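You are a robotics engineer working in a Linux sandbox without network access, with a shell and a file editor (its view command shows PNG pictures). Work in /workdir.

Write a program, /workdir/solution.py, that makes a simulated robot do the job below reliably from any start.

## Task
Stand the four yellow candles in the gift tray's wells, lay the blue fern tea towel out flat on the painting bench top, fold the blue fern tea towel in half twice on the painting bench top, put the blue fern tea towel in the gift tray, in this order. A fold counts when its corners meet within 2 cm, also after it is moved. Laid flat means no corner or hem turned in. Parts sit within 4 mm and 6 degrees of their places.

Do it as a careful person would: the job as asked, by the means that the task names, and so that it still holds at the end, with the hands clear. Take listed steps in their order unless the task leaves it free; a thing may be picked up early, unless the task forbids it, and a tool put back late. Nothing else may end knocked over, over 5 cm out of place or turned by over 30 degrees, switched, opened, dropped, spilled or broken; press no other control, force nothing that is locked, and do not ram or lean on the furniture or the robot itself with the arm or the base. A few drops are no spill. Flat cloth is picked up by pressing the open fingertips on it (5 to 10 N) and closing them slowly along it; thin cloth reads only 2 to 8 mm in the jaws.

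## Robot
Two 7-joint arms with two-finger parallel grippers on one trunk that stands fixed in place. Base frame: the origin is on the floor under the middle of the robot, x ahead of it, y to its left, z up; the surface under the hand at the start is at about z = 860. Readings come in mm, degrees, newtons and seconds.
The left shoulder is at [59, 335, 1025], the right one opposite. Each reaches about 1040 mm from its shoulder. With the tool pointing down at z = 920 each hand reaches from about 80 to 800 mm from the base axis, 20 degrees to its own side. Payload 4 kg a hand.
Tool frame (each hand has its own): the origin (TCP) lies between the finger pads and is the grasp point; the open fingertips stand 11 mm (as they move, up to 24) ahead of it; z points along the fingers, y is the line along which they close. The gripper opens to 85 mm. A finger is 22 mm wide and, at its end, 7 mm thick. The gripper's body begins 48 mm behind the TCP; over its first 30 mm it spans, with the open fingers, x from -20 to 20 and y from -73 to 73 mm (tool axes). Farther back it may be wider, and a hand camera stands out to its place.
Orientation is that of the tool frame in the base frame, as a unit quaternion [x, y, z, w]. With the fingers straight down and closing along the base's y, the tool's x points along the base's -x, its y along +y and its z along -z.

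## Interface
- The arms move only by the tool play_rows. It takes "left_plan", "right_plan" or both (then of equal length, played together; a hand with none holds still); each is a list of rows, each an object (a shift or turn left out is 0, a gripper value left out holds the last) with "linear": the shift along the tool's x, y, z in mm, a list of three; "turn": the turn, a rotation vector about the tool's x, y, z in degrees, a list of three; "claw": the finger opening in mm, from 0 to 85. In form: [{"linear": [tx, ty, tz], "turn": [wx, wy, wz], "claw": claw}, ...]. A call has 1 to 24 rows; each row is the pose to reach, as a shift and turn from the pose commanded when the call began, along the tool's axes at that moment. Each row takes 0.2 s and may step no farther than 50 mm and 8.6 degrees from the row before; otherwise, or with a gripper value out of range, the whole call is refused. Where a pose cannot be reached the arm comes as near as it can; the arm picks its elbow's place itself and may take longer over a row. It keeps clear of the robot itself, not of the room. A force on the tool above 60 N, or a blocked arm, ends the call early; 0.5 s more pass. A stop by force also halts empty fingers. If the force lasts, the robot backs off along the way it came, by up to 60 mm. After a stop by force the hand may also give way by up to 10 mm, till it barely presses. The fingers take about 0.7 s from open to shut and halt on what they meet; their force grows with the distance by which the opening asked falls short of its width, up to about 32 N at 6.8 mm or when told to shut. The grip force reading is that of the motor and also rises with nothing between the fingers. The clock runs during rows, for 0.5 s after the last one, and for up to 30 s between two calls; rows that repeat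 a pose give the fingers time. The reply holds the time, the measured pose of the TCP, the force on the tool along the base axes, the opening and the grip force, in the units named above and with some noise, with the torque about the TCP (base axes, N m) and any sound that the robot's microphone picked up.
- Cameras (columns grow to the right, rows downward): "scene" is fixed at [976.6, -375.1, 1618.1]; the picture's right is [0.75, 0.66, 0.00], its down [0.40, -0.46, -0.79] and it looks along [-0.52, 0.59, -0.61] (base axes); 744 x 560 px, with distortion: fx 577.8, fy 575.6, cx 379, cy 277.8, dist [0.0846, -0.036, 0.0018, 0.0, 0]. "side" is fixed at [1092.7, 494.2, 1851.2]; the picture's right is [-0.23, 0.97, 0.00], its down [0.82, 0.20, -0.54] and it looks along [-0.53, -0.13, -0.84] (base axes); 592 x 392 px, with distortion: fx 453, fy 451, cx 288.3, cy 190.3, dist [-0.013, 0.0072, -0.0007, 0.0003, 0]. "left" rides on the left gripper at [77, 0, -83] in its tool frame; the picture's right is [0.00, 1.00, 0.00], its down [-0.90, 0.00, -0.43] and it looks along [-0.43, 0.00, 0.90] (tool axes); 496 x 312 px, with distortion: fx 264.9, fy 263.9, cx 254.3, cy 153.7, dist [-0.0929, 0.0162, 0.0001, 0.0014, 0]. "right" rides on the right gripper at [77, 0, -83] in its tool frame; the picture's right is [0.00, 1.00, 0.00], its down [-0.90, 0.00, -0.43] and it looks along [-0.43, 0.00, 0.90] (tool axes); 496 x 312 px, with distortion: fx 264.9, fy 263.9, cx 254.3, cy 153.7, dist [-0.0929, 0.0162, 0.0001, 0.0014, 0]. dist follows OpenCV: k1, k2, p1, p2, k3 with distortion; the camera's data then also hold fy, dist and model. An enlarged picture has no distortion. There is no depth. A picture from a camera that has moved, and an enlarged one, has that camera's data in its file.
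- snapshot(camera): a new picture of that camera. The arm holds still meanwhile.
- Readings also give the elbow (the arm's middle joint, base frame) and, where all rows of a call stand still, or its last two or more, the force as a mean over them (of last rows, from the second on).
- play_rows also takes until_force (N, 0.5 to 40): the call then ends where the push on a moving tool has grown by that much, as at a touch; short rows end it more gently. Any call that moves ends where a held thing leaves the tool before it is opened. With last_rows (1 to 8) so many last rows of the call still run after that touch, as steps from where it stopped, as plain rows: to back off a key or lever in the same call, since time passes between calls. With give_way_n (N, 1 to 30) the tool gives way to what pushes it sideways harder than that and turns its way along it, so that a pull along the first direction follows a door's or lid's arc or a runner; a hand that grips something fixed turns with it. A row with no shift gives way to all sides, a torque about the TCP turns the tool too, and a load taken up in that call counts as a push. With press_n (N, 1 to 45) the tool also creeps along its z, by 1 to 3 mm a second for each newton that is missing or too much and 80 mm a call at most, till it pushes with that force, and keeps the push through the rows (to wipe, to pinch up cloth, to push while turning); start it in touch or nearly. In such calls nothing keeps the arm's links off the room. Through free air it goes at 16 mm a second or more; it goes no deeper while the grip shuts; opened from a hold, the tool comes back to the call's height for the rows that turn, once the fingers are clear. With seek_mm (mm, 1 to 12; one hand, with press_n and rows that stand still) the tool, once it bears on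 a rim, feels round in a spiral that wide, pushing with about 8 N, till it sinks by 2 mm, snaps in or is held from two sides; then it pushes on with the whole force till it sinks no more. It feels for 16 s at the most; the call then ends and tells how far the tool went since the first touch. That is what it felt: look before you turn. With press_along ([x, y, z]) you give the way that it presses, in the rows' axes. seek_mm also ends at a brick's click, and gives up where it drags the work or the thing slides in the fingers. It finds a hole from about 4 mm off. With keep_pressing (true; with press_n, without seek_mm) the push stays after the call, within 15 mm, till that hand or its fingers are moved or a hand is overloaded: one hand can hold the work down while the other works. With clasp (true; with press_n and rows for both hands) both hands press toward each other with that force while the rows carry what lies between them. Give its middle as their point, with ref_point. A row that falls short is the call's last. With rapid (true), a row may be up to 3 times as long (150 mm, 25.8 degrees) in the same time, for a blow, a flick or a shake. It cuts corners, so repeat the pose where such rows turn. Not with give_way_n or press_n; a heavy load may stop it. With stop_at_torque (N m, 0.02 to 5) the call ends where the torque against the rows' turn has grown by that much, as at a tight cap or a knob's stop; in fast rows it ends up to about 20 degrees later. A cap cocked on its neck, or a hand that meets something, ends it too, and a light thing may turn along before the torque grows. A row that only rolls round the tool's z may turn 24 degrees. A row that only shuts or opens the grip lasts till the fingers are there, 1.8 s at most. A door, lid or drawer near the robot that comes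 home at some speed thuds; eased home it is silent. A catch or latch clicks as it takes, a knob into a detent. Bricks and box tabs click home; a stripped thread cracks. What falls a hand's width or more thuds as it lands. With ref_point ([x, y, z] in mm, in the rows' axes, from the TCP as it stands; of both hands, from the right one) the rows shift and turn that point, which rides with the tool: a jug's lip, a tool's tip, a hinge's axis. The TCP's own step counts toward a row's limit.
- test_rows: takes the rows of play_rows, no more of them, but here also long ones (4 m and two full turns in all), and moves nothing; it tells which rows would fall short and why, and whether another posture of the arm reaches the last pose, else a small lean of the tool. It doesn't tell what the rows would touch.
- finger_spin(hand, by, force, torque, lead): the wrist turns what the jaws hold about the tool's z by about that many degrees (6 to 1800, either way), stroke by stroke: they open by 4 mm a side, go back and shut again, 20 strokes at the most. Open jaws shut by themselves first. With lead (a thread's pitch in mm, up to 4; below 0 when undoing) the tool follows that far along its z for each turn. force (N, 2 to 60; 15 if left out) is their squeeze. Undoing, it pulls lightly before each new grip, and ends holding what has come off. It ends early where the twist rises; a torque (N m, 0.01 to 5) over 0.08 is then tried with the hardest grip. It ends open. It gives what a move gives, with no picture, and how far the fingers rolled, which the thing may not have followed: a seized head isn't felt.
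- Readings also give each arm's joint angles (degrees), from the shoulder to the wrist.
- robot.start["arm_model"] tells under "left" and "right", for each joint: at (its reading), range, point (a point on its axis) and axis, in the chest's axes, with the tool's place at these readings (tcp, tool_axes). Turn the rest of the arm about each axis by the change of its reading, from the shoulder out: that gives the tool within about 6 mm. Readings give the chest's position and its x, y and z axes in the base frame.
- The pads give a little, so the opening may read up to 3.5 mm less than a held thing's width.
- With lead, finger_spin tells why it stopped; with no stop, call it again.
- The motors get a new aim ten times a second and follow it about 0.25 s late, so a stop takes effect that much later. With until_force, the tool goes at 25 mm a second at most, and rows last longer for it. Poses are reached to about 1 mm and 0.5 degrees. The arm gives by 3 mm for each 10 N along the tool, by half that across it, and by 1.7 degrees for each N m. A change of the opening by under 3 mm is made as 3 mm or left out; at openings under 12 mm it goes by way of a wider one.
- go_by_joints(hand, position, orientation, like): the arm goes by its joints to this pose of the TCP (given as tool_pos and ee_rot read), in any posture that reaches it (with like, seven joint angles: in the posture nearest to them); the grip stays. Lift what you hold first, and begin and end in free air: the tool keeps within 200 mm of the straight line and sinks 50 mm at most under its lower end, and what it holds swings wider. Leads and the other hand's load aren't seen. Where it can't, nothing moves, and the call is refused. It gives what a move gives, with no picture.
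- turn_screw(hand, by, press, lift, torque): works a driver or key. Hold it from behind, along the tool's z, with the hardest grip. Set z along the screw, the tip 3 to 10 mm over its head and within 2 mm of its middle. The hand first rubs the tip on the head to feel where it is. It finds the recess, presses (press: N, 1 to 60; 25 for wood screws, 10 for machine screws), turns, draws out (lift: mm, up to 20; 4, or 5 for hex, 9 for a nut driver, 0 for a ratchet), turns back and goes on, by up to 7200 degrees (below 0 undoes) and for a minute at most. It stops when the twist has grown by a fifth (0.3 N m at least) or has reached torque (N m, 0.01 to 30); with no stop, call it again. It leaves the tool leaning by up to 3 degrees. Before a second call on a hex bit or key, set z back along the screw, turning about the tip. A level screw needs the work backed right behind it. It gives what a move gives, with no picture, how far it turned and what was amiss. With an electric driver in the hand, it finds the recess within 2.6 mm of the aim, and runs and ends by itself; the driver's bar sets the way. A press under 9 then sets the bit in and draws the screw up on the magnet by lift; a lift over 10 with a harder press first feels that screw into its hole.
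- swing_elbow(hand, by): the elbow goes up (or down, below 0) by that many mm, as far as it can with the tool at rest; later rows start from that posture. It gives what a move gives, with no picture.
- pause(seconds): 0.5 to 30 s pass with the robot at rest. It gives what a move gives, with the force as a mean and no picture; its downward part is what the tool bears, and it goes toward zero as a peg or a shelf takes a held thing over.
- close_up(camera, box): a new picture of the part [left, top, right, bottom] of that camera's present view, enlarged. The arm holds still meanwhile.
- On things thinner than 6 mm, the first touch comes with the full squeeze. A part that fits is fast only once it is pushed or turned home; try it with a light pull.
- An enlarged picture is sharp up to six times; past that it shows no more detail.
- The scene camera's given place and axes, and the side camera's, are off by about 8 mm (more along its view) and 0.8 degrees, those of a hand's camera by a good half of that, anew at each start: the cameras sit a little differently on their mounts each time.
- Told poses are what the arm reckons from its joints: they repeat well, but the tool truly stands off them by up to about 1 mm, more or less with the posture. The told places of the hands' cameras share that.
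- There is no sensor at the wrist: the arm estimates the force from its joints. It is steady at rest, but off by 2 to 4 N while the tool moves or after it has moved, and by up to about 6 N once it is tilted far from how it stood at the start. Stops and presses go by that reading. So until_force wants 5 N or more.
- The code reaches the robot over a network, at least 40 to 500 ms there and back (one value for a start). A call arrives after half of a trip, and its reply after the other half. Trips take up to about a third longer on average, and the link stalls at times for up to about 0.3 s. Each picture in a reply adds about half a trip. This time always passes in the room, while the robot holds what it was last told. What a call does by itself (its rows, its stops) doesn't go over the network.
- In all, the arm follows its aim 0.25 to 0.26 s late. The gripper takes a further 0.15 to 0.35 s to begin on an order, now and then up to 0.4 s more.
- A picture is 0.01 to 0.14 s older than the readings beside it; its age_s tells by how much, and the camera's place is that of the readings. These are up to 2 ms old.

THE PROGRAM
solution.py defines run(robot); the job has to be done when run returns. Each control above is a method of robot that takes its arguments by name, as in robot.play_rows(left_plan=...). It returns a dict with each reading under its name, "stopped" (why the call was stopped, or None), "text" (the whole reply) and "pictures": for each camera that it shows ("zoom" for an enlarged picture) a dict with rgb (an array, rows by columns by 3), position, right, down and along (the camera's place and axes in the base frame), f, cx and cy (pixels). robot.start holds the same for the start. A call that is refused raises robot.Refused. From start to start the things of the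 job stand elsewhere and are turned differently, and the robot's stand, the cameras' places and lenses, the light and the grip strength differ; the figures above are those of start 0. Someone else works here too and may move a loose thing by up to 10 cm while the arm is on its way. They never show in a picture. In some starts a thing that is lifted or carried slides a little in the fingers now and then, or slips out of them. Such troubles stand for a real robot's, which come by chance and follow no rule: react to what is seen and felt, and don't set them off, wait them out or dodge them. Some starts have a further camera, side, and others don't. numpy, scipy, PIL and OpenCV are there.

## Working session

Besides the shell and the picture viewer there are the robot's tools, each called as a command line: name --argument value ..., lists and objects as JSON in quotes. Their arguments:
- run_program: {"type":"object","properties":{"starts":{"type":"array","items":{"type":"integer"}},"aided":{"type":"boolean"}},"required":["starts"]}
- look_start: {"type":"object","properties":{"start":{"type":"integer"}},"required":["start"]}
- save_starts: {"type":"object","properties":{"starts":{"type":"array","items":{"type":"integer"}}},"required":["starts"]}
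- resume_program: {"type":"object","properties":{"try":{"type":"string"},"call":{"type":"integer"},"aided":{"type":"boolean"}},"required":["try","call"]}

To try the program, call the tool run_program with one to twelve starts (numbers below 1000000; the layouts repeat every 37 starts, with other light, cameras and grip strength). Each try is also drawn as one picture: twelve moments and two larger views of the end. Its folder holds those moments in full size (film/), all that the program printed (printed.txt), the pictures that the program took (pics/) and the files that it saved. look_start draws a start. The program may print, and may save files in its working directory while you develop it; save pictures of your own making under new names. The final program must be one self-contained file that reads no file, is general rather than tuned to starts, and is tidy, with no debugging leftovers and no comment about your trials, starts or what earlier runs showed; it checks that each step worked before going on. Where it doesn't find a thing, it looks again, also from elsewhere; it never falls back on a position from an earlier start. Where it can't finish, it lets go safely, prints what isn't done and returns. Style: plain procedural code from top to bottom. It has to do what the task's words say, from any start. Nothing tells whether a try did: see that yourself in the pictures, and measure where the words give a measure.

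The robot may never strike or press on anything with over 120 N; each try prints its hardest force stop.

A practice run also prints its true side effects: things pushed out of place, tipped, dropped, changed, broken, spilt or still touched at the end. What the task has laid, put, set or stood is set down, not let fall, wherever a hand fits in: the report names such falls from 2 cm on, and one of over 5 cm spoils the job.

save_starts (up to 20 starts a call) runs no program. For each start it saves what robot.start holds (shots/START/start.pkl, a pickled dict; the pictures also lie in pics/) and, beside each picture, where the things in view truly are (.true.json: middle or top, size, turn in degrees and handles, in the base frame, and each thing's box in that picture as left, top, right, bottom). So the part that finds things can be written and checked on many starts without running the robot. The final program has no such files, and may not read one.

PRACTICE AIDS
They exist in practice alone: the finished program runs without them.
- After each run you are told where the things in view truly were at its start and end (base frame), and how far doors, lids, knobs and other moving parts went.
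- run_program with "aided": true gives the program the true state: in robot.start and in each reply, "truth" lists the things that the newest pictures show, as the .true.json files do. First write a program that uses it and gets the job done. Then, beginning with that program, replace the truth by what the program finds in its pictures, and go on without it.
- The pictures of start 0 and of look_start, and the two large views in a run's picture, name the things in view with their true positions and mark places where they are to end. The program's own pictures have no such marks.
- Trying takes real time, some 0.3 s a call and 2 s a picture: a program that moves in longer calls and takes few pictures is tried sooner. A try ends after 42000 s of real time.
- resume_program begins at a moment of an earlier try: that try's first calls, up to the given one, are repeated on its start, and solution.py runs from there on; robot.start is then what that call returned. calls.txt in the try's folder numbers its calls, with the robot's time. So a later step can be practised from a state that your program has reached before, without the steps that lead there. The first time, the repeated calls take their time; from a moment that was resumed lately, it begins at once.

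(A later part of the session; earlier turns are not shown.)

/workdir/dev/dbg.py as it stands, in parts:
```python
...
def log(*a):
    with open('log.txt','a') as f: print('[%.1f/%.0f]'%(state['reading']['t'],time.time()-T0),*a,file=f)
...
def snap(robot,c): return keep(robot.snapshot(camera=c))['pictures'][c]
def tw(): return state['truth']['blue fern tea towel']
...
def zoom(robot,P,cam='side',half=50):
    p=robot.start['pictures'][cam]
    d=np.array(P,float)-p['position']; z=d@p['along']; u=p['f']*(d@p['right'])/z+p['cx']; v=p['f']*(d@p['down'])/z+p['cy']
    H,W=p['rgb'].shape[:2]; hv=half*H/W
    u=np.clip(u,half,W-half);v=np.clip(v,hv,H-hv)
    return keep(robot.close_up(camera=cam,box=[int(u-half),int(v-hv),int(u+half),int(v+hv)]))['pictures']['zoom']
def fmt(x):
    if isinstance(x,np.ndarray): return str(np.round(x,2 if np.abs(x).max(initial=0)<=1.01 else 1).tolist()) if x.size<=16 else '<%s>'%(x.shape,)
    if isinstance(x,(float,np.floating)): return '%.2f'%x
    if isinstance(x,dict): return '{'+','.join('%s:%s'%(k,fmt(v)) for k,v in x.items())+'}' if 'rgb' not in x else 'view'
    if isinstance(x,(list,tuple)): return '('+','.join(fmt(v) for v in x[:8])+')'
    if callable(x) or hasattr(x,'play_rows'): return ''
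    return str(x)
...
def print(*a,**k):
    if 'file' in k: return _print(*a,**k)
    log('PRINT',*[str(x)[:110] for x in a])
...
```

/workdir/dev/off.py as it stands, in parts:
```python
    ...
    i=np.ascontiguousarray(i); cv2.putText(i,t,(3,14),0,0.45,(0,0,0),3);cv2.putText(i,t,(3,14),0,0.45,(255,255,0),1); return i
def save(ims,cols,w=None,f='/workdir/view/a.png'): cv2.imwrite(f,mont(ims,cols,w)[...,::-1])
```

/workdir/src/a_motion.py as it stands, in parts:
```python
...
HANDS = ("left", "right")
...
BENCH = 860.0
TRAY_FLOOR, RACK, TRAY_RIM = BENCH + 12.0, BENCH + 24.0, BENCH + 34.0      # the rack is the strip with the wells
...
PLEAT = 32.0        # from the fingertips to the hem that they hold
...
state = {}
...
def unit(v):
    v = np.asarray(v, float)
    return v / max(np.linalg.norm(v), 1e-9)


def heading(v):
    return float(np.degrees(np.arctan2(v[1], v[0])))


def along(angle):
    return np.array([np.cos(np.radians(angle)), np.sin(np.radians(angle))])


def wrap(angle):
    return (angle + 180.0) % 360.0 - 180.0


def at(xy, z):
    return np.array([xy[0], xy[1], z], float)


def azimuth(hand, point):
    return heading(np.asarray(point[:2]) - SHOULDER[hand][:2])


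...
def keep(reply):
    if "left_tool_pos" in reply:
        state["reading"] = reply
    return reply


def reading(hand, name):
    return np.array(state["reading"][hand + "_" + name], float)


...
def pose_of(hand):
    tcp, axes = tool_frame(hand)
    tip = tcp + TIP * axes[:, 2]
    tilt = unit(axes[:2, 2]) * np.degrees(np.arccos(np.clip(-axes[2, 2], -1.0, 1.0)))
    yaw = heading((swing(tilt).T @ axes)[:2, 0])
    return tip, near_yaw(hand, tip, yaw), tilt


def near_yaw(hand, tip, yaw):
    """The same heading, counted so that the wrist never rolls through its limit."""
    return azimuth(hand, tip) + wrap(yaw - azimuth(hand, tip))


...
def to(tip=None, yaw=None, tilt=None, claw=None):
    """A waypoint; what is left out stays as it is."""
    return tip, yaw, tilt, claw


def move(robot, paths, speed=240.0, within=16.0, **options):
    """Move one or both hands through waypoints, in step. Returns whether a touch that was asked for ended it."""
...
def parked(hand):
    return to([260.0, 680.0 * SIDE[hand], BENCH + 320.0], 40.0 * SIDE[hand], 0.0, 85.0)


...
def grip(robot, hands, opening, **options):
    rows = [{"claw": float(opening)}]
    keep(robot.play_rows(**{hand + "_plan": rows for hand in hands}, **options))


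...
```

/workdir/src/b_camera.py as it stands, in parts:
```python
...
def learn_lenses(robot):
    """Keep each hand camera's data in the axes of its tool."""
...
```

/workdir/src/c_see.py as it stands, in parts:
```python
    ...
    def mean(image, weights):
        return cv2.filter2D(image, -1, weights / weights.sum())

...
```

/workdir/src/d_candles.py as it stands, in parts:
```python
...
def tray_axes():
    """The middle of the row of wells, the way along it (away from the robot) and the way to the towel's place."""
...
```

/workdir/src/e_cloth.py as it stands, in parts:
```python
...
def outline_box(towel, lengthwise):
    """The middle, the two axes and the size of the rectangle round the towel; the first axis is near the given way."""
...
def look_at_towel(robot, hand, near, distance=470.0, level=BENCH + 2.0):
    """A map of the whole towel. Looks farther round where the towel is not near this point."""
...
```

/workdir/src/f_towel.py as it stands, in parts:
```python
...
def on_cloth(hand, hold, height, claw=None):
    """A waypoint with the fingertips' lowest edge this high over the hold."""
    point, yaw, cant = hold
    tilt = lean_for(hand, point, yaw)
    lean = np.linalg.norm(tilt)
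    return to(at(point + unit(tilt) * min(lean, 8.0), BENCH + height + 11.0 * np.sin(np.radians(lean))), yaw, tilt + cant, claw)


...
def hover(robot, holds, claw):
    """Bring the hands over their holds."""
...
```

```bash
cd /workdir && cat src/d_candles.py; cat dev/dbg.py dev/e9.py dev/build.sh dev/lg.sh
```

```text
# ---------------------------------------------------------------- the first look round

def survey(robot):
    """Look over the bench with both hands for the tray's wells and the towel."""
    for x, y in ((570.0, 430.0), (570.0, 200.0), (520.0, 750.0), (750.0, 430.0)):
        targets = {hand: np.array([x, y * SIDE[hand], BENCH]) for hand in HANDS}
        move(robot, {hand: viewpoint(hand, target, 520.0) for hand, target in targets.items()})
        for hand, target in targets.items():
            view = snapshot(robot, hand)
            found = None if "wells" in state else find_wells(view, target, (240.0, 450.0))
            if found is not None:
                state["wells"] = found[0]
            cloth = towel_points(view, target, (300.0, 500.0))
            if len(cloth) > len(state.get("towel", [])):
                state["towel"] = cloth
        if "wells" in state and "towel" in state:
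            return
    raise GiveUp("the %s was not found" % ("towel" if "wells" in state else "tray"))


def towel_points(view, near, half):
    """Points of the largest blue thing in view, if it is large enough to be the towel."""
    step = 3.0
    points = grid(near, half, BENCH + 10.0, step)
    mask = largest(cv2.morphologyEx(sample(view, blue(view), points), cv2.MORPH_CLOSE, disc(3.0)) > 0.5)
    return points[mask & (mask.sum() * step ** 2 > 6000.0)]


# ---------------------------------------------------------------- the candles

def tray_axes():
    """The middle of the row of wells, the way along it (away from the robot) and the way to the towel's place."""
    wells = state["wells"]
    row = unit(wells[3] - wells[0])
    row *= np.sign(row[0])
    across = np.cross(UP, row)
    return wells.mean(0), row, across * np.sign(across @ state["tray side"])


def look_at_tray(robot, hand, claw=85.0):
    """A view of the tray and what lies before it, and which wells are empty. Follows the tray if it has moved."""
    middle, row, across = tray_axes()
    for shift, distance in ((-60.0, 440.0), (0.0, 350.0), (0.0, 540.0), (120.0, 500.0), (-180.0, 500.0)):
        rise(robot, [hand], 110.0)
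        move(robot, {hand: viewpoint(hand, middle + shift * across + 15.0 * row, distance, heading(row), claw)})
        view = snapshot(robot, hand)
        found = find_wells(view, middle)
        if found is not None:
            state["wells"] = found[0]
            return view, found[1]
    raise GiveUp("the tray's wells were not found again")


def loose_candles(view, free):
    middle = tray_axes()[0]
    spots = [spot for spot in candle_spots(view, middle)
             if all(np.linalg.norm((spot - well)[:2]) > 26.0 for well in state["wells"][~free])]
    return sorted(spots, key=lambda spot: abs((spot - middle) @ tray_axes()[2]))


def find_candle(robot, hand, spot):
    """Look straight down on the candle at this spot. Returns its middle and its axis."""
    for _ in range(3):
        spot = at(spot, BENCH + 30.0)
        rise(robot, [hand], 110.0)
        move(robot, {hand: viewpoint(hand, spot, 240.0, heading(tray_axes()[1]))})
        candle = fit_candle(close_up(robot, hand, spot, 65.0), spot)
        if candle is None:
            break
        if np.linalg.norm((candle[0] - spot)[:2]) < 20.0:
            return candle
        spot = candle[0]
    raise Setback("no candle shows there")


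def holds_candle(hand):
    return 29.5 < reading(hand, "finger_gap") < 40.0 and reading(hand, "grasp_force") > 8.0


def take_candle(robot, hand, middle, axis, others, floor=BENCH + 8.0):
    """Take a candle that stands on this floor by its top, or a lying one near its wick."""
    upright = axis[2] > 0.5
    if upright:
        def room(yaw):
            fingers = [middle[:2] + side * 33.0 * along(yaw + 90.0) for side in (-1.0, 1.0)]
            return min([42.0] + [np.linalg.norm(finger - spot[:2]) for finger in fingers for spot in others])

        yaw = max(heading(tray_axes()[1]) + np.array([0.0, 20.0, -20.0, 45.0, -45.0, 70.0, -70.0, 90.0]), key=room)
        tip, tilt = at(middle, floor + 26.0), np.zeros(2)
    else:
        yaw = heading(axis)
        tip, tilt = at(middle + 12.0 * axis, BENCH + 18.0), -6.0 * along(yaw)
    move(robot, {hand: to(at(tip, BENCH + 100.0), yaw, tilt, 54.0)})
    view = snapshot(robot, hand)
    if sample(view, yellow(view), middle + 0.7 * (candle_rims(middle, axis)[None] - middle)).mean() < 0.85:
        raise Setback("the candle has been moved")
    move(robot, {hand: to(tip, yaw, tilt)}, speed=100.0)
    if not upright:
        move(robot, {hand: to(at(tip, touch_down(robot, hand, BENCH - 2.0) + 3.0))})
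    grip(robot, [hand], 26.0)
    if not holds_candle(hand):
        raise Setback("the candle was missed")


def free_spot(hand, others):
    """A bare place before the tray that the hand reaches both lying level and pointing down."""
    middle, row, across = tray_axes()
    tray = middle + 93.0 * across + grid((0.0, 0.0), 120.0, 0.0, 30.0).reshape(-1, 3) @ [row, across, UP]
    things = np.concatenate([tray, state["towel"][::20], np.reshape(others, (-1, 3))])[:, :2]

    def worth(spot):
        lane = spot[:2] - np.arange(-20.0, 320.0, 20.0)[:, None] * along(azimuth(hand, spot))
        room = np.linalg.norm(lane[:, None] - things, axis=2).min()
        depth, distance = (spot - middle) @ row, (middle - spot) @ across
        margin = min(depth + 130.0, 290.0 - depth, distance - 80.0, 480.0 - distance - max(depth - 180.0, 0.0))
        return min(room, 2.0 * margin, 120.0) - 0.03 * abs(distance - 200.0)

    return max((at(SHOULDER[hand][:2] + reach * along(angle), BENCH) for reach in (590.0, 625.0, 660.0)
                for angle in np.arange(-80.0, 80.0, 2.0)), key=worth)


def stand_up(robot, hand, others):
    """Stand the lying candle that the hand holds on a bare part of the bench. Returns that place."""
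    spot = free_spot(hand, others)
    yaw = azimuth(hand, spot)
    tip = at(spot[:2] + 16.0 * along(yaw), BENCH + 40.0)
    move(robot, {hand: [to(at(pose_of(hand)[0], BENCH + 90.0)), to(tip + 55.0 * UP, yaw, 0.0),
                        to(tip + 55.0 * UP, yaw, 82.0 * along(yaw)), to(tip + 20.0 * UP)]})
    touch_down(robot, hand, tip[2] - 6.0)
    grip(robot, [hand], 52.0)
    move(robot, {hand: [to(pose_of(hand)[0] + 25.0 * UP, claw=70.0), to(tip + 100.0 * UP), to(tip + 130.0 * UP, yaw, 0.0)]})
    return spot


def put_in_well(robot, hand, well):
    """Stand the held candle in this well."""
    _, row, across = tray_axes()
    yaw = heading(row)
    move(robot, {hand: [to(at(pose_of(hand)[0], BENCH + 115.0)), to(at(well - 55.0 * row, BENCH + 115.0), yaw, 0.0)]})
    well, shows = well_middle(close_up(robot, hand, well, 45.0), well)
    if shows < 0.08:
        raise Setback("the well has been moved")

    def lower(ahead, aside):
        place, here = at(well + ahead * row + aside * across, RACK + 44.0), pose_of(hand)[0]
        height = max(here[2], place[2])
        move(robot, {hand: [to(at(here, height)), to(at(place, height)), to(place, yaw, 0.0)]}, speed=100.0)
        if not holds_candle(hand):
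            raise Setback("the candle slipped out")
        return touch_down(robot, hand, TRAY_FLOOR + 18.0)

    if lower(0.0, 0.0) > TRAY_FLOOR + 31.0:
        # The rack beside the well tells how far the candle stands out from the fingers.
        rack = lower(0.0, 11.0)
        trials = [(0.0, 0.0), (2.5, 0.0), (-2.5, 0.0), (0.0, 2.2), (0.0, -2.2), (5.0, 0.0), (-5.0, 0.0), (7.5, 0.0), (-7.5, 0.0)]
        if not any(lower(*trial) < rack - 7.0 for trial in trials):
            raise Setback("the candle does not go into its well")
    grip(robot, [hand], 48.0)


def put_candle_aside(robot, hand, others):
    """After a setback: set down what the hand still holds, and draw the hand away."""
    if holds_candle(hand):
        spot = free_spot(hand, others)
        move(robot, {hand: [to(at(pose_of(hand)[0], BENCH + 120.0)), to(at(spot, BENCH + 120.0), azimuth(hand, spot), 0.0),
                            to(at(spot, BENCH + 50.0))]})
        touch_down(robot, hand, BENCH)
    grip(robot, [hand], 54.0)
    rise(robot, [hand], 130.0)


def stand_candles(robot):
    middle = state["wells"].mean(0)
    state["tray side"] = unit(middle - state["towel"].mean(0))
    hand = state["tray hand"] = min(HANDS, key=lambda hand: np.linalg.norm(middle - SHOULDER[hand]))
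    move(robot, {other(hand): parked(other(hand))})
    calibrate(robot, hand, middle, lambda a, b: same_wells(a, b, middle), shifts=(120.0, -120.0))
    failed = []
    for _ in range(20):
        view, free = look_at_tray(robot, hand)
        if not free.any():
            return
        spots = loose_candles(view, free)
        for shift in ((130.0, -220.0), (-60.0, -260.0), (60.0, 200.0), (250.0, 0.0)):
            if not spots:
                move(robot, {hand: viewpoint(hand, tray_axes()[0] + np.array(shift) @ tray_axes()[1:], 480.0)})
                spots = loose_candles(snapshot(robot, hand), free)
        if not spots:
            break
        spot = min(spots, key=lambda spot: sum(np.linalg.norm(spot - place) < 25.0 for place in failed))
        others = [place for place in spots if place is not spot] + list(state["wells"][~free])
        try:
            middle, axis = find_candle(robot, hand, spot)
            take_candle(robot, hand, middle, axis, others)
            if axis[2] < 0.5:
                middle, axis = find_candle(robot, hand, stand_up(robot, hand, others))
                if axis[2] < 0.5:
                    raise Setback("the candle did not stay standing")
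                take_candle(robot, hand, middle, axis, others, BENCH)
            put_in_well(robot, hand, min(state["wells"][free], key=lambda well: np.linalg.norm(well - middle)))
        except Setback as setback:
            print("Beginning a candle again:", setback)
            failed.append(spot)
            put_candle_aside(robot, hand, others)
    raise GiveUp("%d of the wells stayed empty" % free.sum())


import time
STARTS={(356, 410, 1201): 0, (373, -49, 1204): 1, (342, 158, 1208): 2, (390, 449, 1128): 3, (408, 476, 1140): 4, (344, 150, 1204): 5, (417, 194, 1164): 6, (414, 199, 1158): 7, (416, 196, 1108): 8, (385, 252, 1168): 9, (361, 105, 1165): 10, (271, 609, 1189): 11, (386, 250, 1155): 12, (432, 157, 1141): 13, (356, 292, 1175): 14, (325, 435, 1208): 15, (370, 70, 1182): 16, (391, 242, 1142): 17, (401, 226, 1145): 18, (357, 118, 1157): 19, (376, 264, 1151): 20, (352, 296, 1201): 21, (433, 154, 1114): 22, (387, 247, 1187): 23, (296, 589, 1198): 24, (367, 82, 1176): 25, (342, 422, 1199): 26, (335, 546, 1154): 27, (354, 128, 1196): 28, (332, 177, 1213): 29, (454, 432, 1127): 30, (411, 486, 1161): 31, (444, 313, 1112): 32, (366, 279, 1212): 33, (420, 187, 1160): 34, (334, 174, 1194): 35, (309, 214, 1210): 36}
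T0=time.time()
def which(robot):
    p=np.array(robot.start['left_tool_pos'])
    return STARTS[min(STARTS,key=lambda k:np.linalg.norm(p-k))]
def log(*a):
    with open('log.txt','a') as f: print('[%.1f/%.0f]'%(state['reading']['t'],time.time()-T0),*a,file=f)
def brief(tag,hs=HANDS):
    log(tag,*["| %s %s F%s gap %.1f gf %.1f"%(h[0],pose_of(h)[0].round(1).tolist(),reading(h,'force').tolist(),reading(h,'finger_gap'),reading(h,'grasp_force')) for h in hs])
_keep=keep
def keep(r):
    if r.get('truth'):
        for t in r['truth']:
            if 'votive' not in t['name']: state.setdefault('truth',{})[t['name']+('_top' if 'top' in t else '')]=t
        state['truth_all']=r['truth']
    r=_keep(r)
    if r.get('stopped') and 'as was asked' not in r['stopped']: log('STOP',r['stopped'][:90])
    return r
def snap(robot,c): return keep(robot.snapshot(camera=c))['pictures'][c]
def tw(): return state['truth']['blue fern tea towel']
def tcorners(robot,cam='scene'):
    if cam: snap(robot,cam)
    t=tw(); log('corners',np.array(t['own_corners'],int).tolist(),'open',t['lies_open'],'top',t['top_z']); return np.array(t['own_corners'])
def zoom(robot,P,cam='side',half=50):
    p=robot.start['pictures'][cam]
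    d=np.array(P,float)-p['position']; z=d@p['along']; u=p['f']*(d@p['right'])/z+p['cx']; v=p['f']*(d@p['down'])/z+p['cy']
    H,W=p['rgb'].shape[:2]; hv=half*H/W
    u=np.clip(u,half,W-half);v=np.clip(v,hv,H-hv)
    return keep(robot.close_up(camera=cam,box=[int(u-half),int(v-hv),int(u+half),int(v+hv)]))['pictures']['zoom']
def fmt(x):
    if isinstance(x,np.ndarray): return str(np.round(x,2 if np.abs(x).max(initial=0)<=1.01 else 1).tolist()) if x.size<=16 else '<%s>'%(x.shape,)
    if isinstance(x,(float,np.floating)): return '%.2f'%x
    if isinstance(x,dict): return '{'+','.join('%s:%s'%(k,fmt(v)) for k,v in x.items())+'}' if 'rgb' not in x else 'view'
    if isinstance(x,(list,tuple)): return '('+','.join(fmt(v) for v in x[:8])+')'
    if callable(x) or hasattr(x,'play_rows'): return ''
    return str(x)
def trace(*names,args=False,hands=False):
    for n in names:
        def mk(n,f):
            def w(*a,**k):
                r=f(*a,**k)
                log(n,*([fmt(list(a)),fmt(k)] if args else []),'->',fmt(r))
                if hands:
                    hs=[h for h in HANDS if any(isinstance(x,(str,list,tuple,dict)) and (h==x if isinstance(x,str) else any(isinstance(y,str) and y==h for y in x)) for x in a)]
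                    brief('   ',hs)
                return r
            return w
        globals()[n]=mk(n,globals()[n])
_move=move
def move(robot,paths,*a,**k):
    try: return _move(robot,paths,*a,**k)
    except Setback as e:
        if 'fell' in str(e): log('SHORT',fmt(paths)); brief('  '); log(state['reading']['text'][:400].replace('\n',' '))
        raise
_print=print
def print(*a,**k):
    if 'file' in k: return _print(*a,**k)
    log('PRINT',*[str(x)[:110] for x in a])
def tcandles(tag='true'):
    log(tag,[(c['centre'],c['tilt']) for c in state.get('truth_all',[]) if 'votive' in c['name']])
trace('mounting_error','outline_box','corner_near')
def gs(tag,hs): log(tag,*['%s z%.0f gap %.1f gf %.0f'%(h[0],pose_of(h)[0][2]-860,reading(h,'finger_gap'),reading(h,'grasp_force')) for h in hs])
_pinch=pinch
def pinch(robot,holds,*a):
    log('pinch',fmt({h:v[:2] for h,v in holds.items()}))
    try: _pinch(robot,holds,*a)
    finally: gs('  shut',holds)
_ph=press_hems
def press_hems(robot,ways,*a):
    log('  tips',fmt({h:pose_of(h)[0][:2] for h in ways})); _ph(robot,ways,*a)
_look=look_at_towel
def look_at_towel(robot,hand,near,*a,**k):
    t=_look(robot,hand,near,*a,**k)
    log('SEE area %.3f'%t['open']); tcorners(robot,None)
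    return t
_tc=towel_corners
def towel_corners(t):
    r=_tc(t); log('  seen',[(c['place'].round().astype(int).tolist(),round(c['score'],2)) for c in r if c['score']>.45]); return r
_sm=smooth
def smooth(robot,pair): log('smooth',fmt([c['place'] for c in pair])); _sm(robot,pair)
_mv=move
def move(robot,paths,*a,**k):
    r=_mv(robot,paths,*a,**k)
    if 'until_force' in k and len(paths)==2: gs('  taut %s W %.0f'%(r,pose_of('left')[0][1]-pose_of('right')[0][1]),HANDS)
    if k.get('within')==60. and len(list(paths.values())[0])==3: log('  lifted')
    return r
def setup(robot):
    keep(robot.start); learn_lenses(robot); unwind_wrists(robot)
    survey(robot)
    w=state['wells'].mean(0)
    state["tray side"]=unit(w-state['towel'].mean(0))
    h=state['tray hand']=min(HANDS, key=lambda hand: np.linalg.norm(w - SHOULDER[hand]))
    move(robot, {other(h): parked(other(h))})
    calibrate(robot, h, w, lambda a, b: same_wells(a, b, w), shifts=(120.0, -120.0))
    find_room(robot); log('room',fmt(state['place']))
def rest(robot):
    h=state['towel hand']
    for k in range(2):
        flat=lay_flat(robot)
        try: log('FOLD1'); near,way=fold_lengthwise(robot,*flat); break
        except Setback as e: print(e); abandon(robot)
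    else: return
    for name,step,dist,level in (('FOLD2',fold_across,400.,BENCH+3),('TRAY',put_in_tray,300.,BENCH+5)):
        for k in range(2):
            t=look_at_towel(robot,h,near,dist,level); box=outline_box(t,way)
            try: log(name); near,way=step(robot,t,*box); break
            except Setback as e: print(e); abandon(robot)
        else: return
    box=outline_box(look_at_towel(robot,state['tray hand'],near,330.,TRAY_FLOOR+6),way)
def run(robot):
    global VAR,CARRY_END
    VAR=which(robot); CARRY_END=1. if VAR%4<2 else -1.
    n=[0]; _fc=spread_corners
    def fc(*a):
        r=_fc(*a); n[0]+=1
        if r is None and n[0]>=9: raise GiveUp('enough')
        return r
    globals()['spread_corners']=fc
    try:
        setup(robot)
        rest(robot)
    except (GiveUp,Setback) as e: print(e)
cd /workdir; cat src/[a-y]*.py dev/dbg.py dev/$1.py > solution.py; python3 -c "import solution"
#!/bin/sh
# compact log view: lg.sh run_dir [pattern]
grep -vE "${2:-^$}" $1/log.txt | sed -E 's/^\[([0-9]+)\.[0-9]\/[0-9]+\]/\1/; s/\.0([],) ])/\1/g; s/, /,/g' | cut -c1-${3:-170}
```

```bash
cd /workdir && ls runs | tail -14; for s in 13 17 23 25 27; do d=$(ls -d runs/024*_$s 2>/dev/null || ls -d runs/024*$s*); echo == $d; sh dev/lg.sh $d "seen|SEE|outline" 150 | sed -n '/FOLD1/,$p' | grep -E "FOLD|TRAY|corners|tips"; done; cat dev/xlib.py; cat dev/x1.py | head -50
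```

```text
021_start25
022_start25
023_start25
024_start11
024_start13
024_start17
024_start21
024_start23
024_start24
024_start25
024_start27
024_start31
024_start32
024_start34
== runs/024_start13
214 FOLD1
231   tips {left:[647.2,32.7],right:[644.1,-293.4]}
250 corners [[677,-318,869],[668,-311,879],[666,54,882],[671,56,874]] open 0.51 top 882.0
250 FOLD2
264   tips {right:[611.6,9.3]}
276 corners [[669,32,893],[666,48,865],[683,39,866],[681,40,864]] open 0.27 top 893.0
276 TRAY
317 corners [[463,404,901],[453,397,876],[460,409,876],[458,406,875]] open 0.26 top 902.0
== runs/024_start17
170 FOLD1
190   tips {left:[612.4,145.4],right:[603.7,-182.8]}
210 corners [[631,-207,869],[622,-194,878],[638,166,871],[645,163,869]] open 0.51 top 878.0
210 FOLD2
227   tips {right:[580,120.4]}
242 corners [[630,146,882],[630,156,867],[641,152,866],[647,149,868]] open 0.26 top 889.0
242 TRAY
292 corners [[417,505,888],[404,501,880],[415,502,873],[518,442,873]] open 0.24 top 903.0
== runs/024_start23
199 FOLD1
213   tips {left:[635,109],right:[642,-223.9]}
228 corners [[671,-242,875],[671,-242,869],[669,131,869],[664,129,876]] open 0.51 top 876.0
228 FOLD2
242   tips {right:[602.3,85.9]}
253 corners [[665,123,865],[666,116,870],[670,117,862],[668,116,864]] open 0.26 top 877.0
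253 TRAY
289 corners [[621,385,873],[630,365,884],[605,336,882],[605,349,876]] open 0.27 top 920.0
== runs/024_start25
108 FOLD1
125   tips {left:[627.2,4.5],right:[663.2,-325.1]}
142 corners [[695,-342,871],[693,-340,863],[663,29,861],[661,21,863]] open 0.52 top 873.0
142 FOLD2
155   tips {right:[602.2,-25]}
166 corners [[663,15,865],[662,4,878],[663,16,861],[661,12,863]] open 0.26 top 881.0
166 TRAY
200 corners [[483,280,874],[489,279,880],[579,260,873],[484,271,873]] open 0.24 top 914.0
== runs/024_start27
227 FOLD1
246   tips {left:[694.5,-5],right:[692.9,-335.3]}
262 corners [[725,-356,870],[673,-354,868],[676,21,867],[720,19,873]] open 0.51 top 881.0
262 FOLD2
277   tips {right:[662.1,-25.5]}
289 corners [[712,1,866],[669,9,869],[666,7,864],[724,4,872]] open 0.26 top 882.0
289 TRAY
327 corners [[685,284,873],[673,350,875],[665,357,874],[663,309,880]] open 0.26 top 914.0
import fcntl,os
def pop():
    with open('/workdir/dev/queue.txt','r+') as f:
        fcntl.flock(f,fcntl.LOCK_EX); L=f.read().strip().split('\n'); f.seek(0); f.truncate(); f.write('\n'.join(L[1:])+'\n')
    return L[0]
def gs(tag,hs): log(tag,*['%s z%.1f F%.0f gap %.1f gf %.0f'%(h[0],pose_of(h)[0][2]-860,reading(h,'force')[2],reading(h,'finger_gap'),reading(h,'grasp_force')) for h in hs])
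def resume(robot):
    keep(robot.start)
    robot.start.setdefault('pictures',{})
    for c in ('left','right','scene'): robot.start['pictures'][c]=snap(robot,c)
    learn_lenses(robot); state['edge']=tb()[0]-440; state['finger row']={h:190 for h in HANDS}
def tb(): return state['truth']['painting bench top_top']['top']
def Q(robot):
    snap(robot,'scene'); return np.array(tw()['own_corners'],float)
def xpinch(robot,holds,opening=40.,press=7.,steps=1,cant=0.,wait=3,look=True):
    # holds: hand -> (point, inward way)
    hs=list(holds); rise(robot,HANDS,90.)
    def wp(h,z,claw=None):
        p,w=holds[h]; yaw=min((near_yaw(h,p,heading(w)+s) for s in (90,-90)),key=lambda y:abs(wrap(y-90*SIDE[h])) if len(hs)>1 else abs(y-azimuth(h,p)))
        tip,yaw,tilt,claw=on_cloth(h,p,yaw,z,claw); return to(tip,yaw,tilt+cant*w,claw)
    move(robot,{h:wp(h,100.,opening) if h in holds else stand_by(h,holds[other(h)][0]) for h in HANDS})
    move(robot,{h:[wp(h,25.),wp(h,3.+LAY)] for h in hs})
    rows=[{}]*wait+[{'claw':float(c)} for c in np.linspace(opening,0,steps+1)[1:]]
    keep(robot.play_rows(**{h+'_plan':rows for h in hs},press_n=press)); gs('  shut',hs)
LAY=0.
def up(robot,hs,z): move(robot,{h:to(at(pose_of(h)[0],860+z)) for h in hs},speed=150.)
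def run(robot):
    line=pop(); resume(robot); log('EXP',line)
    try: exec(line,globals(),{'robot':robot})
    except (Setback,GiveUp) as e: print(e)
exec(open('/workdir/dev/xlib.py').read())
def flat(robot,opening,inset,side=14.,**k):
    for pair in ((1,2),(0,3)):
        q=Q(robot); holds={}
        for i in pair:
            h='left' if q[i,1]>q[:,1].mean() else 'right'
            long=unit(q[3-i,:2]-q[i,:2]); short=unit(q[i^1,:2]-q[i,:2])
            holds[h]=(q[i,:2]+inset*short+side*long,short)
        xpinch(robot,holds,opening,**k); q2=Q(robot); log('  shift',fmt((q2-q).round()))
        zoom(robot,at(holds['right'][0],865),'scene',40)
        up(robot,HANDS,25); gs('  up',HANDS); up(robot,HANDS,5); grip(robot,HANDS,opening+10); up(robot,HANDS,90)
        zoom(robot,at(holds['right'][0],865),'scene',40); q2=Q(robot); log('  left',fmt((q2-q).round()),tw()['top_z'])
def two(robot,opening,inset,**k):
    global LAY; LAY=2.
    for s in (-1,1):
        q=Q(robot); e=q[q[:,1].argsort()]; w=unit(e[2:,:2].mean(0)-e[:2,:2].mean(0)); n=along(heading(w)+90)
        e=e[:2] if s<0 else e[2:]; p=e[:,:2].mean(0)+62*n+-s*inset*w; h='right' if s<0 else 'left'
        xpinch(robot,{h:(p,-s*w)},opening,**k); q2=Q(robot); log('  shift',fmt((q2-q).round()))
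        zoom(robot,at(p,865),'scene',60)
        up(robot,[h],60); gs('  up',[h]);  q2=Q(robot); log('  shift',fmt((q2-q).round())); zoom(robot,at(p,895),'scene',60)
        up(robot,[h],6); grip(robot,[h],opening+10); up(robot,[h],90)
def rows(robot,h,cl,tag,**k):
    keep(robot.play_rows(**{h+'_plan':[{'claw':float(c)} for c in cl]},**k)); gs('  '+tag+str(cl),[h])
def two2(robot,specs,n0=62):
    global LAY; LAY=2.
    for s,(opening,inset,k,after) in zip((-1,1),specs):
        q=Q(robot); e=q[q[:,1].argsort()]; w=unit(e[2:,:2].mean(0)-e[:2,:2].mean(0)); n=along(heading(w)+90)
        e=e[:2] if s<0 else e[2:]; p=e[:,:2].mean(0)+n0*n+-s*inset*w; h='right' if s<0 else 'left'
        xpinch(robot,{h:(p,-s*w)},opening,**k)
        for cl,kk in after: rows(robot,h,cl,'re',**kk)
        try: up(robot,[h],70)
        except Setback: pass
        gs('  up',[h]);  q2=Q(robot); log('  shift',fmt((q2-q).round())); zoom(robot,at(p,895),'scene',60)
        if s<0: up(robot,[h],6); grip(robot,[h],opening+10); up(robot,[h],90)
def flat2(robot,specs):
    for pair,(opening,inset,side,k) in zip(((1,2),(0,3)),specs):
        q=Q(robot); holds={}
        for i in pair:
            h='left' if q[i,1]>q[:,1].mean() else 'right'
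            long=unit(q[3-i,:2]-q[i,:2]); short=unit(q[i^1,:2]-q[i,:2])
            holds[h]=(q[i,:2]+inset*short+side*long,short)
        xpinch(robot,holds,opening,**k); q2=Q(robot); log('  shift',fmt((q2-q).round()))
        if pair==(1,2): zoom(robot,at(holds['right'][0],865),'scene',30)
        if pair==(1,2) and len(specs)>1: grip(robot,HANDS,opening+10); up(robot,HANDS,90)
```

```bash
cd /workdir && python3 - <<'E'
import json,glob
f=sorted(glob.glob('shots/13/*scene*.true.json')+glob.glob('shots/13/pics/*scene*.true.json'))[0]
d=json.load(open(f))
for t in (d if isinstance(d,list) else d.get('things',d)):
    if 'votive' not in t['name']: print({k:v for k,v in t.items() if k!='box'})
E
for s in 13 25; do grep -n "" runs/024_start$s/calls.txt | tail -32 | cut -c1-100; echo; done
```

```text
{'name': 'blue fern tea towel', 'centre': [542.0, -433.0, 876.0], 'corners': [[451.0, -536.0, 861.0], [554.0, -549.0, 865.0], [700.0, -405.0, 873.0], [482.0, -337.0, 861.0]], 'top_z': 909.0, 'own_corners': [[451.0, -536.0, 861.0], [580.0, -509.0, 861.0], [700.0, -405.0, 873.0], [531.0, -373.0, 862.0]], 'lies_open': 0.34}
{'name': 'painting bench top', 'top': [840.0, 200.0, 860.0], 'size': [1880.0, 860.0], 'yaw': -90.0}
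{'name': 'gift tray', 'top': [545.0, 347.0, 872.0], 'size': [186.0, 234.0], 'yaw': -90.0}
{'name': 'gift parts board', 'centre': [545.0, 280.0, 864.0], 'size': [340.0, 250.0, 8.0], 'yaw': -90.0, 'tilt': 0, 'foot_top_z': [860.0, 868.0]}
{'name': 'gift tray', 'centre': [545.0, 320.0, 881.0], 'size': [250.0, 244.0, 26.0], 'yaw': -90.0, 'tilt': 0, 'foot_top_z': [868.0, 894.0]}
124:124 260.7 s play_rows
125:125 264.9 s play_rows
126:126 267.3 s play_rows
127:127 268.2 s play_rows
128:128 269.6 s play_rows
129:129 271.6 s play_rows
130:130 273.4 s play_rows
131:131 274.7 s play_rows
132:132 276.9 s play_rows
133:133 277.0 s snapshot
134:134 277.2 s close_up
135:135 281.1 s play_rows
136:136 284.2 s play_rows
137:137 284.3 s snapshot
138:138 286.0 s play_rows
139:139 288.5 s play_rows
140:140 293.5 s play_rows
141:141 295.5 s play_rows
142:142 295.6 s snapshot
143:143 297.1 s play_rows
144:144 297.2 s snapshot
145:145 299.1 s play_rows
146:146 299.3 s snapshot
147:147 301.5 s play_rows
148:148 301.7 s snapshot
149:149 306.1 s play_rows
150:150 310.4 s play_rows
151:151 312.3 s play_rows
152:152 314.1 s play_rows
153:153 317.9 s play_rows
154:154 318.0 s snapshot
155:155 318.3 s close_up

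79:79 145.1 s play_rows
80:80 145.1 s snapshot
81:81 146.7 s play_rows
82:82 148.8 s play_rows
83:83 151.0 s play_rows
84:84 155.3 s play_rows
85:85 157.5 s play_rows
86:86 158.3 s play_rows
87:87 159.8 s play_rows
88:88 161.6 s play_rows
89:89 163.3 s play_rows
90:90 164.5 s play_rows
91:91 166.4 s play_rows
92:92 166.5 s snapshot
93:93 166.6 s close_up
94:94 169.4 s play_rows
95:95 173.2 s play_rows
96:96 173.2 s snapshot
97:97 174.8 s play_rows
98:98 178.2 s play_rows
99:99 182.2 s play_rows
100:100 183.8 s play_rows
101:101 183.8 s snapshot
102:102 185.2 s play_rows
103:103 185.3 s snapshot
104:104 188.5 s play_rows
105:105 192.6 s play_rows
106:106 195.4 s play_rows
107:107 196.5 s play_rows
108:108 200.2 s play_rows
109:109 200.2 s snapshot
110:110 200.3 s close_up
```

View /workdir/start0/pics/000_scene.png

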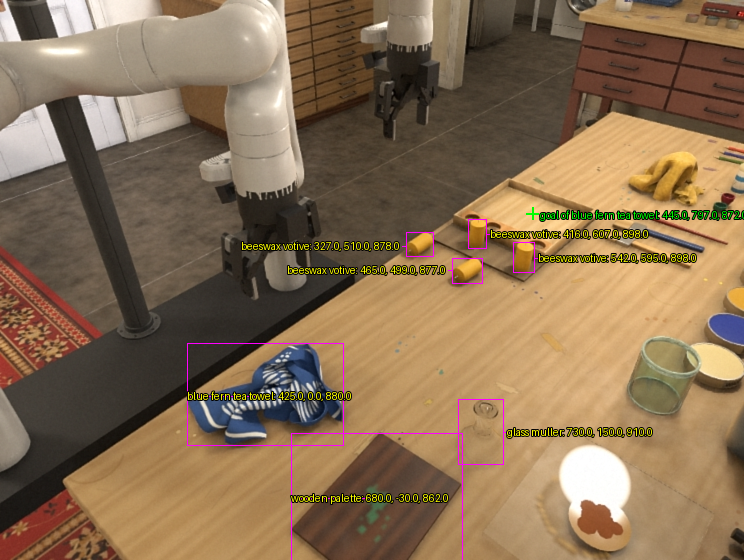

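```bash
cd /workdir && cat > dev/xlib.py <<'E'
import fcntl,os
def pop():
    with open('/workdir/dev/queue.txt','r+') as f:
        fcntl.flock(f,fcntl.LOCK_EX); L=f.read().strip().split('\n'); f.seek(0); f.truncate(); f.write('\n'.join(L[1:])+'\n')
    return L[0]
def gs(tag,hs): log(tag,*['%s z%.1f F%.0f gap %.1f gf %.0f'%(h[0],pose_of(h)[0][2]-860,reading(h,'force')[2],reading(h,'finger_gap'),reading(h,'grasp_force')) for h in hs])
def resume(robot):
    keep(robot.start)
    robot.start.setdefault('pictures',{})
    for c in ('left','right','scene'): robot.start['pictures'][c]=snap(robot,c)
    learn_lenses(robot); state['edge']=tb()[0]-440; state['finger row']={h:190 for h in HANDS}
    X,Y=tb()[:2]; state['missed']=[]; state['tray side']=np.array([0,1.,0]); state['tray hand']='left'; state['towel hand']='right'
    state['wells']=np.array([[X-295+k*58.5,Y+27,RACK] for k in (-1.5,-.5,.5,1.5)])
    tray=Y+27; apart=np.clip(tray,347,627); state['place']=np.array([state['edge']+160,tray-apart]); state['room']={1.:min(apart-200,330),-1.:-280.}
def tb(): return state['truth']['painting bench top_top']['top']
def Q(robot,tag=None):
    snap(robot,'scene'); q=np.array(tw()['own_corners'],float)
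    if tag: log(tag,q.astype(int).tolist(),'top',tw()['top_z'],'spread %.0f'%max(np.linalg.norm(a-b) for a,b in combinations(q,2)))
    return q
def up(robot,hs,z): move(robot,{h:to(at(pose_of(h)[0],860+z)) for h in hs},speed=150.)
def run(robot):
    line=pop(); resume(robot); log('EXP',line)
    try: exec(line,globals(),{'robot':robot})
    except (Setback,GiveUp) as e: print(e)
E
cat > dev/x2.py <<'E'
exec(open('/workdir/dev/xlib.py').read())
def packet(robot):
    q=Q(robot,'before'); near=q[:,:2].mean(0)-[62,95]
    t=look_at_towel(robot,'right',near,300.,BENCH+5); return t,outline_box(t,[0,1.])
def carry(robot,flip=False,cant=4.,inset=14.,opening=50.,side=0.,over=70.):
    t,(middle,axes,size)=packet(robot); log('box',fmt([middle,axes[0],size]))
    hand='left'; way=axes[0]
    point=middle-(size[0]/2-inset)*way+side*axes[1]
    turn=wrap((180. if flip else 0.)-heading(way))
    yaw=heading(way)+(-90. if not flip else -90.) if flip else heading(way)+90.
    yaw=min((near_yaw(hand,point,heading(way)+s) for s in (90,-90)),key=lambda y:max(abs(y-azimuth(hand,point)),abs(y+turn-azimuth(hand,state['wells'][1]+[0,120,0]))))
    hold=(point,yaw,cant*way)
    hover(robot,{hand:hold},opening)
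    move(robot,{hand:[on_cloth(hand,hold,h) for h in (28.,6.)]})
    keep(robot.play_rows(left_plan=[{},{},{},{'claw':0.}],press_n=9.5)); gs('shut',[hand]); Q(robot,'pinched')
    zoom(robot,at(point,870),'scene',70)
    move(robot,{hand:[to(at(point+10*way,BENCH+50)),to(at(point+50*way,BENCH+140)),to(at(point+90*way,BENCH+240))],'right':parked('right')},speed=120.)
    Q(robot,'hanging'); gs('up',[hand]); zoom(robot,pose_of(hand)[0]-[0,0,80],'scene',110)
    wells,row,across=tray_axes(); goal=(wells+120*across)[:2]; row=row[:2]
    move(robot,{hand:to(at(goal+(117+over)*row,BENCH+250),yaw+turn,0.)},speed=150.)
    Q(robot,'over'); zoom(robot,pose_of(hand)[0]-[0,0,80],'scene',110)
    end=goal-(95-PLEAT+4)*row
    move(robot,{hand:[to(at(goal+(117+over)*row,BENCH+185)),to(at(goal+120*row,BENCH+135)),to(at(goal+40*row,BENCH+80))]},speed=100.)
    zoom(robot,at(goal+80*row,900),'scene',110)
    move(robot,{hand:[to(at(end+35*row,TRAY_FLOOR+35),None,0.),to(at(end,TRAY_FLOOR+10),None,0.)]},speed=100.)
    Q(robot,'down'); zoom(robot,at(goal,880),'scene',110)
    grip(robot,[hand],44.); up(robot,[hand],120); Q(robot,'left')
    look_at_towel(robot,hand,goal,330.,TRAY_FLOOR+6)
E
sh dev/build.sh x2; printf 'carry(robot)\ncarry(robot,flip=True)\n' > dev/queue.txt
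```

```text
(no output)
```

resume_program --try "024_start25" --call 93 --aided true

```text
start 25: the program ran to its end; ended at 202 s after 30 calls; force stops 0; side effects: none; picture: runs/025_start25/film.png
truly, at the start (base frame, mm): beeswax votive middle [450.0, 81.0, 898.0], turned -102.0 degrees; beeswax votive middle [512.0, 95.0, 898.0], turned -90.0 degrees; beeswax votive middle [577.0, 95.0, 898.0], turned -90.0 degrees; beeswax votive middle [631.0, 66.0, 898.0], turned 94.0 degrees; blue fern tea towel middle [535.0, -472.0, 878.0], its own corners [[451.0, -566.0, 861.0], [570.0, -540.0, 861.0], [621.0, -490.0, 896.0], [523.0, -390.0, 861.0]], 28% lying open; painting bench top top [840.0, 150.0, 860.0], turned -90.0 degrees; gift tray top [545.0, 297.0, 872.0], turned -90.0 degrees; gift parts board middle [545.0, 230.0, 864.0], turned -90.0 degrees; gift tray middle [545.0, 270.0, 881.0], turned -90.0 degrees
truly, at the end (base frame, mm): beeswax votive middle [450.0, 81.0, 898.0], turned -102.0 degrees; beeswax votive middle [512.0, 95.0, 898.0], turned -90.0 degrees; beeswax votive middle [577.0, 95.0, 898.0], turned -90.0 degrees; beeswax votive middle [631.0, 66.0, 898.0], turned 94.0 degrees; blue fern tea towel middle [547.0, 308.0, 876.0], its own corners [[633.0, 252.0, 883.0], [613.0, 241.0, 882.0], [653.0, 259.0, 873.0], [651.0, 264.0, 875.0]], 29% lying open; painting bench top top [840.0, 150.0, 860.0], turned -90.0 degrees; gift tray top [545.0, 297.0, 872.0], turned -90.0 degrees; gift tray middle [545.0, 270.0, 881.0], turned -90.0 degrees; gift parts board middle [545.0, 230.0, 864.0], turned -90.0 degrees; wide priming brush middle [811.0, 350.0, 866.0], turned -92.0 degrees; blue handled flat brush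 middle [811.0, 421.0, 866.0], turned -87.0 degrees; red filbert brush middle [820.0, 491.0, 865.0], turned -90.0 degrees
truly, parts that move: painting bench top far right drawer slides from 0 (shut) to 601 (open) mm: 0 at the start, 0 to 0 on the way, 0 at the end; painting bench bottom far right drawer slides from 0 (shut) to 601 (open) mm: 0 at the start, 0 to 0 on the way, 0 at the end; painting bench top right drawer slides from 0 (shut) to 601 (open) mm: 0 at the start, 0 to 0 on the way, 0 at the end; painting bench bottom right drawer slides from 0 (shut) to 601 (open) mm: 0 at the start, 0 to 0 on the way, 0 at the end
```

resume_program --try "024_start25" --call 93 --aided true

```text
start 25: the program ran to its end; ended at 204 s after 30 calls; force stops 0; side effects: none; picture: runs/026_start25/film.png
truly, at the start (base frame, mm): beeswax votive middle [450.0, 81.0, 898.0], turned -102.0 degrees; beeswax votive middle [512.0, 95.0, 898.0], turned -90.0 degrees; beeswax votive middle [577.0, 95.0, 898.0], turned -90.0 degrees; beeswax votive middle [631.0, 66.0, 898.0], turned 94.0 degrees; blue fern tea towel middle [535.0, -472.0, 878.0], its own corners [[451.0, -566.0, 861.0], [570.0, -540.0, 861.0], [621.0, -490.0, 896.0], [523.0, -390.0, 861.0]], 28% lying open; painting bench top top [840.0, 150.0, 860.0], turned -90.0 degrees; gift tray top [545.0, 297.0, 872.0], turned -90.0 degrees; gift parts board middle [545.0, 230.0, 864.0], turned -90.0 degrees; gift tray middle [545.0, 270.0, 881.0], turned -90.0 degrees
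truly, at the end (base frame, mm): beeswax votive middle [450.0, 81.0, 898.0], turned -102.0 degrees; beeswax votive middle [512.0, 95.0, 898.0], turned -90.0 degrees; beeswax votive middle [577.0, 95.0, 898.0], turned -90.0 degrees; beeswax votive middle [631.0, 66.0, 898.0], turned 94.0 degrees; blue fern tea towel middle [545.0, 280.0, 876.0], its own corners [[630.0, 334.0, 873.0], [618.0, 333.0, 873.0], [654.0, 328.0, 883.0], [648.0, 326.0, 878.0]], 28% lying open; painting bench top top [840.0, 150.0, 860.0], turned -90.0 degrees; gift tray top [545.0, 297.0, 872.0], turned -90.0 degrees; gift tray middle [545.0, 270.0, 881.0], turned -90.0 degrees; gift parts board middle [545.0, 230.0, 864.0], turned -90.0 degrees; wide priming brush middle [811.0, 350.0, 866.0], turned -92.0 degrees; blue handled flat brush middle [811.0, 421.0, 866.0], turned -87.0 degrees; red filbert brush middle [820.0, 491.0, 865.0], turned -90.0 degrees
```

```bash
cd /workdir; cat > dev/zm.py <<'E'
import sys,glob,cv2,numpy as np
# zm.py cols width run[:slice] ... : montage of the zoom pictures of runs
cols,W=int(sys.argv[1]),int(sys.argv[2]); ims=[]
for a in sys.argv[3:]:
    r,_,sl=a.partition('@'); d=glob.glob('/workdir/runs/%s*'%r)[0]
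    fs=sorted(glob.glob(d+'/pics/*zoom*.png'))
    if sl: fs=eval('fs[%s]'%sl) if ':' in sl else [fs[int(i)] for i in sl.split(',')]
    for f in fs:
        im=cv2.imread(f); H=int(W*.72); s=min(W/im.shape[1],H/im.shape[0]); im=cv2.resize(im,None,fx=s,fy=s,interpolation=cv2.INTER_AREA)
        c=np.zeros((H,W,3),np.uint8); c[:im.shape[0],:im.shape[1]]=im[:H,:W]
        cv2.putText(c,r[-7:]+' '+f.split('/')[-1][:3],(2,12),0,.4,(0,255,255),1); ims.append(c)
while len(ims)%cols: ims.append(ims[0]*0)
cv2.imwrite('/workdir/view/a.png',np.vstack([np.hstack(ims[i:i+cols]) for i in range(0,len(ims),cols)]))
E
for r in 025 026; do sh dev/lg.sh runs/${r}_start25; done; python3 dev/zm.py 6 280 025@1: 026@1:
```

```text
166 EXP carry(robot)
166 before [[663,15,865],[662,4,878],[663,16,861],[661,12,863]] top 881 spread 21
167 box ([606.9,-80.7],[-0.05,1],[184.7,127.1])
181 shut l z5 F9 gap 3.6 gf 23
181 pinched [[662,0,868],[665,-17,875],[663,10,861],[660,5,863]] top 896 spread 30
185 hanging [[680,-55,947],[680,-39,970],[672,-79,918],[667,-67,925]] top 1123 spread 66
185 up l z231.7 F-0 gap 3.6 gf 25
188 over [[740,264,949],[749,252,973],[721,279,926],[731,283,933]] top 1139 spread 61
194 down [[632,252,884],[612,241,881],[653,259,873],[651,264,875]] top 913 spread 46
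197 left [[633,252,883],[613,241,882],[653,259,873],[651,264,875]] top 896 spread 45
166 EXP carry(robot,flip=True)
166 before [[663,15,865],[662,4,878],[663,16,861],[661,12,863]] top 881 spread 21
168 box ([606.9,-80.8],[-0.05,1],[184.7,127.1])
182 shut l z5.4 F10 gap 7.5 gf 15
182 pinched [[662,-1,865],[661,-13,876],[664,2,861],[662,-2,863]] top 890 spread 21
187 hanging [[661,-52,939],[652,-36,952],[665,-90,922],[663,-69,929]] top 1116 spread 63
187 up l z232.8 F-1 gap 3.6 gf 24
191 over [[728,313,948],[711,311,965],[759,314,933],[744,306,940]] top 1142 spread 58
197 down [[630,334,873],[618,333,873],[654,328,882],[648,326,878]] top 917 spread 37
200 left [[630,334,873],[618,333,873],[654,328,883],[648,326,878]] top 899 spread 38
```

View /workdir/view/a.png

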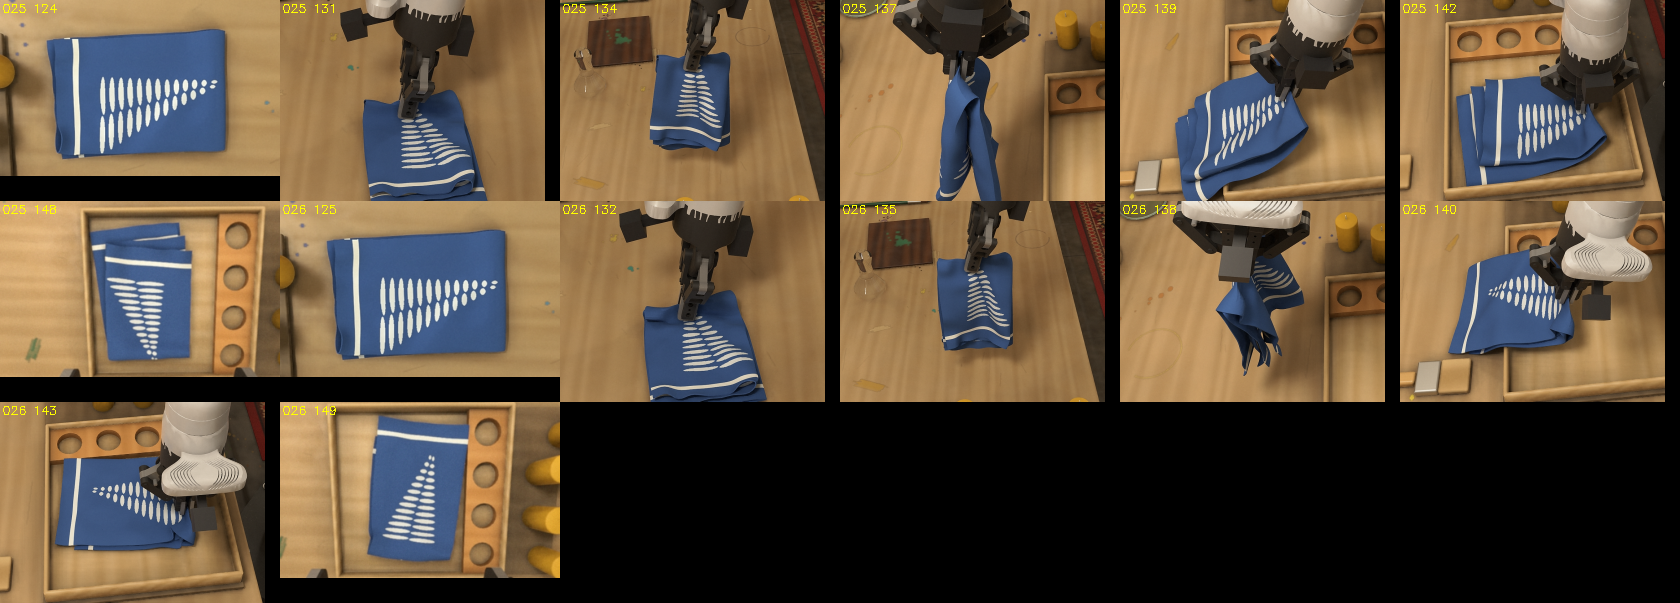

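```bash
cd /workdir
cat >> dev/x2.py <<'E'
def box_true(robot):
    q=Q(robot,'before'); return q
def op(robot,opening=50.,inset=14.,cant=4.,press=9.5,step=0,side=0.,middle=(606.9,-80.7),way=(-.05,1),L=184.7,lift=70.,back=False):
    q=Q(robot,'before'); way=unit(way); n=along(heading(way)-90); hand='left'
    point=np.array(middle)+(L/2-inset)*way+side*n
    hold=(point,heading(way)-90,-cant*way)
    move(robot,{'right':parked('right'),hand:on_cloth(hand,hold,110.,opening)},speed=400.,within=200.)
    move(robot,{hand:[on_cloth(hand,hold,h) for h in (28.,6.)]})
    cl=list(np.arange(opening-step,12,-step)) if step else []
    keep(robot.play_rows(left_plan=[{},{},{}]+[{'claw':float(c)} for c in cl[:20]]+[{'claw':0.}],press_n=press)); gs('shut',[hand]); log('  moved',(Q(robot)-q).astype(int).tolist())
    zoom(robot,at(point,870),'scene',40)
    move(robot,{hand:to(at(point-18*way,BENCH+lift))},speed=120.); gs('up',[hand]); log('  moved',(Q(robot)-q).astype(int).tolist())
    zoom(robot,at(point-18*way,895),'scene',50)
E
sh dev/build.sh x2; cat > dev/queue.txt <<'E'
op(robot,step=3.5)
op(robot,76.,26.,3.)
op(robot,76.,26.,3.,step=3.5)
op(robot,cant=9.)
E
```

```text
(no output)
```

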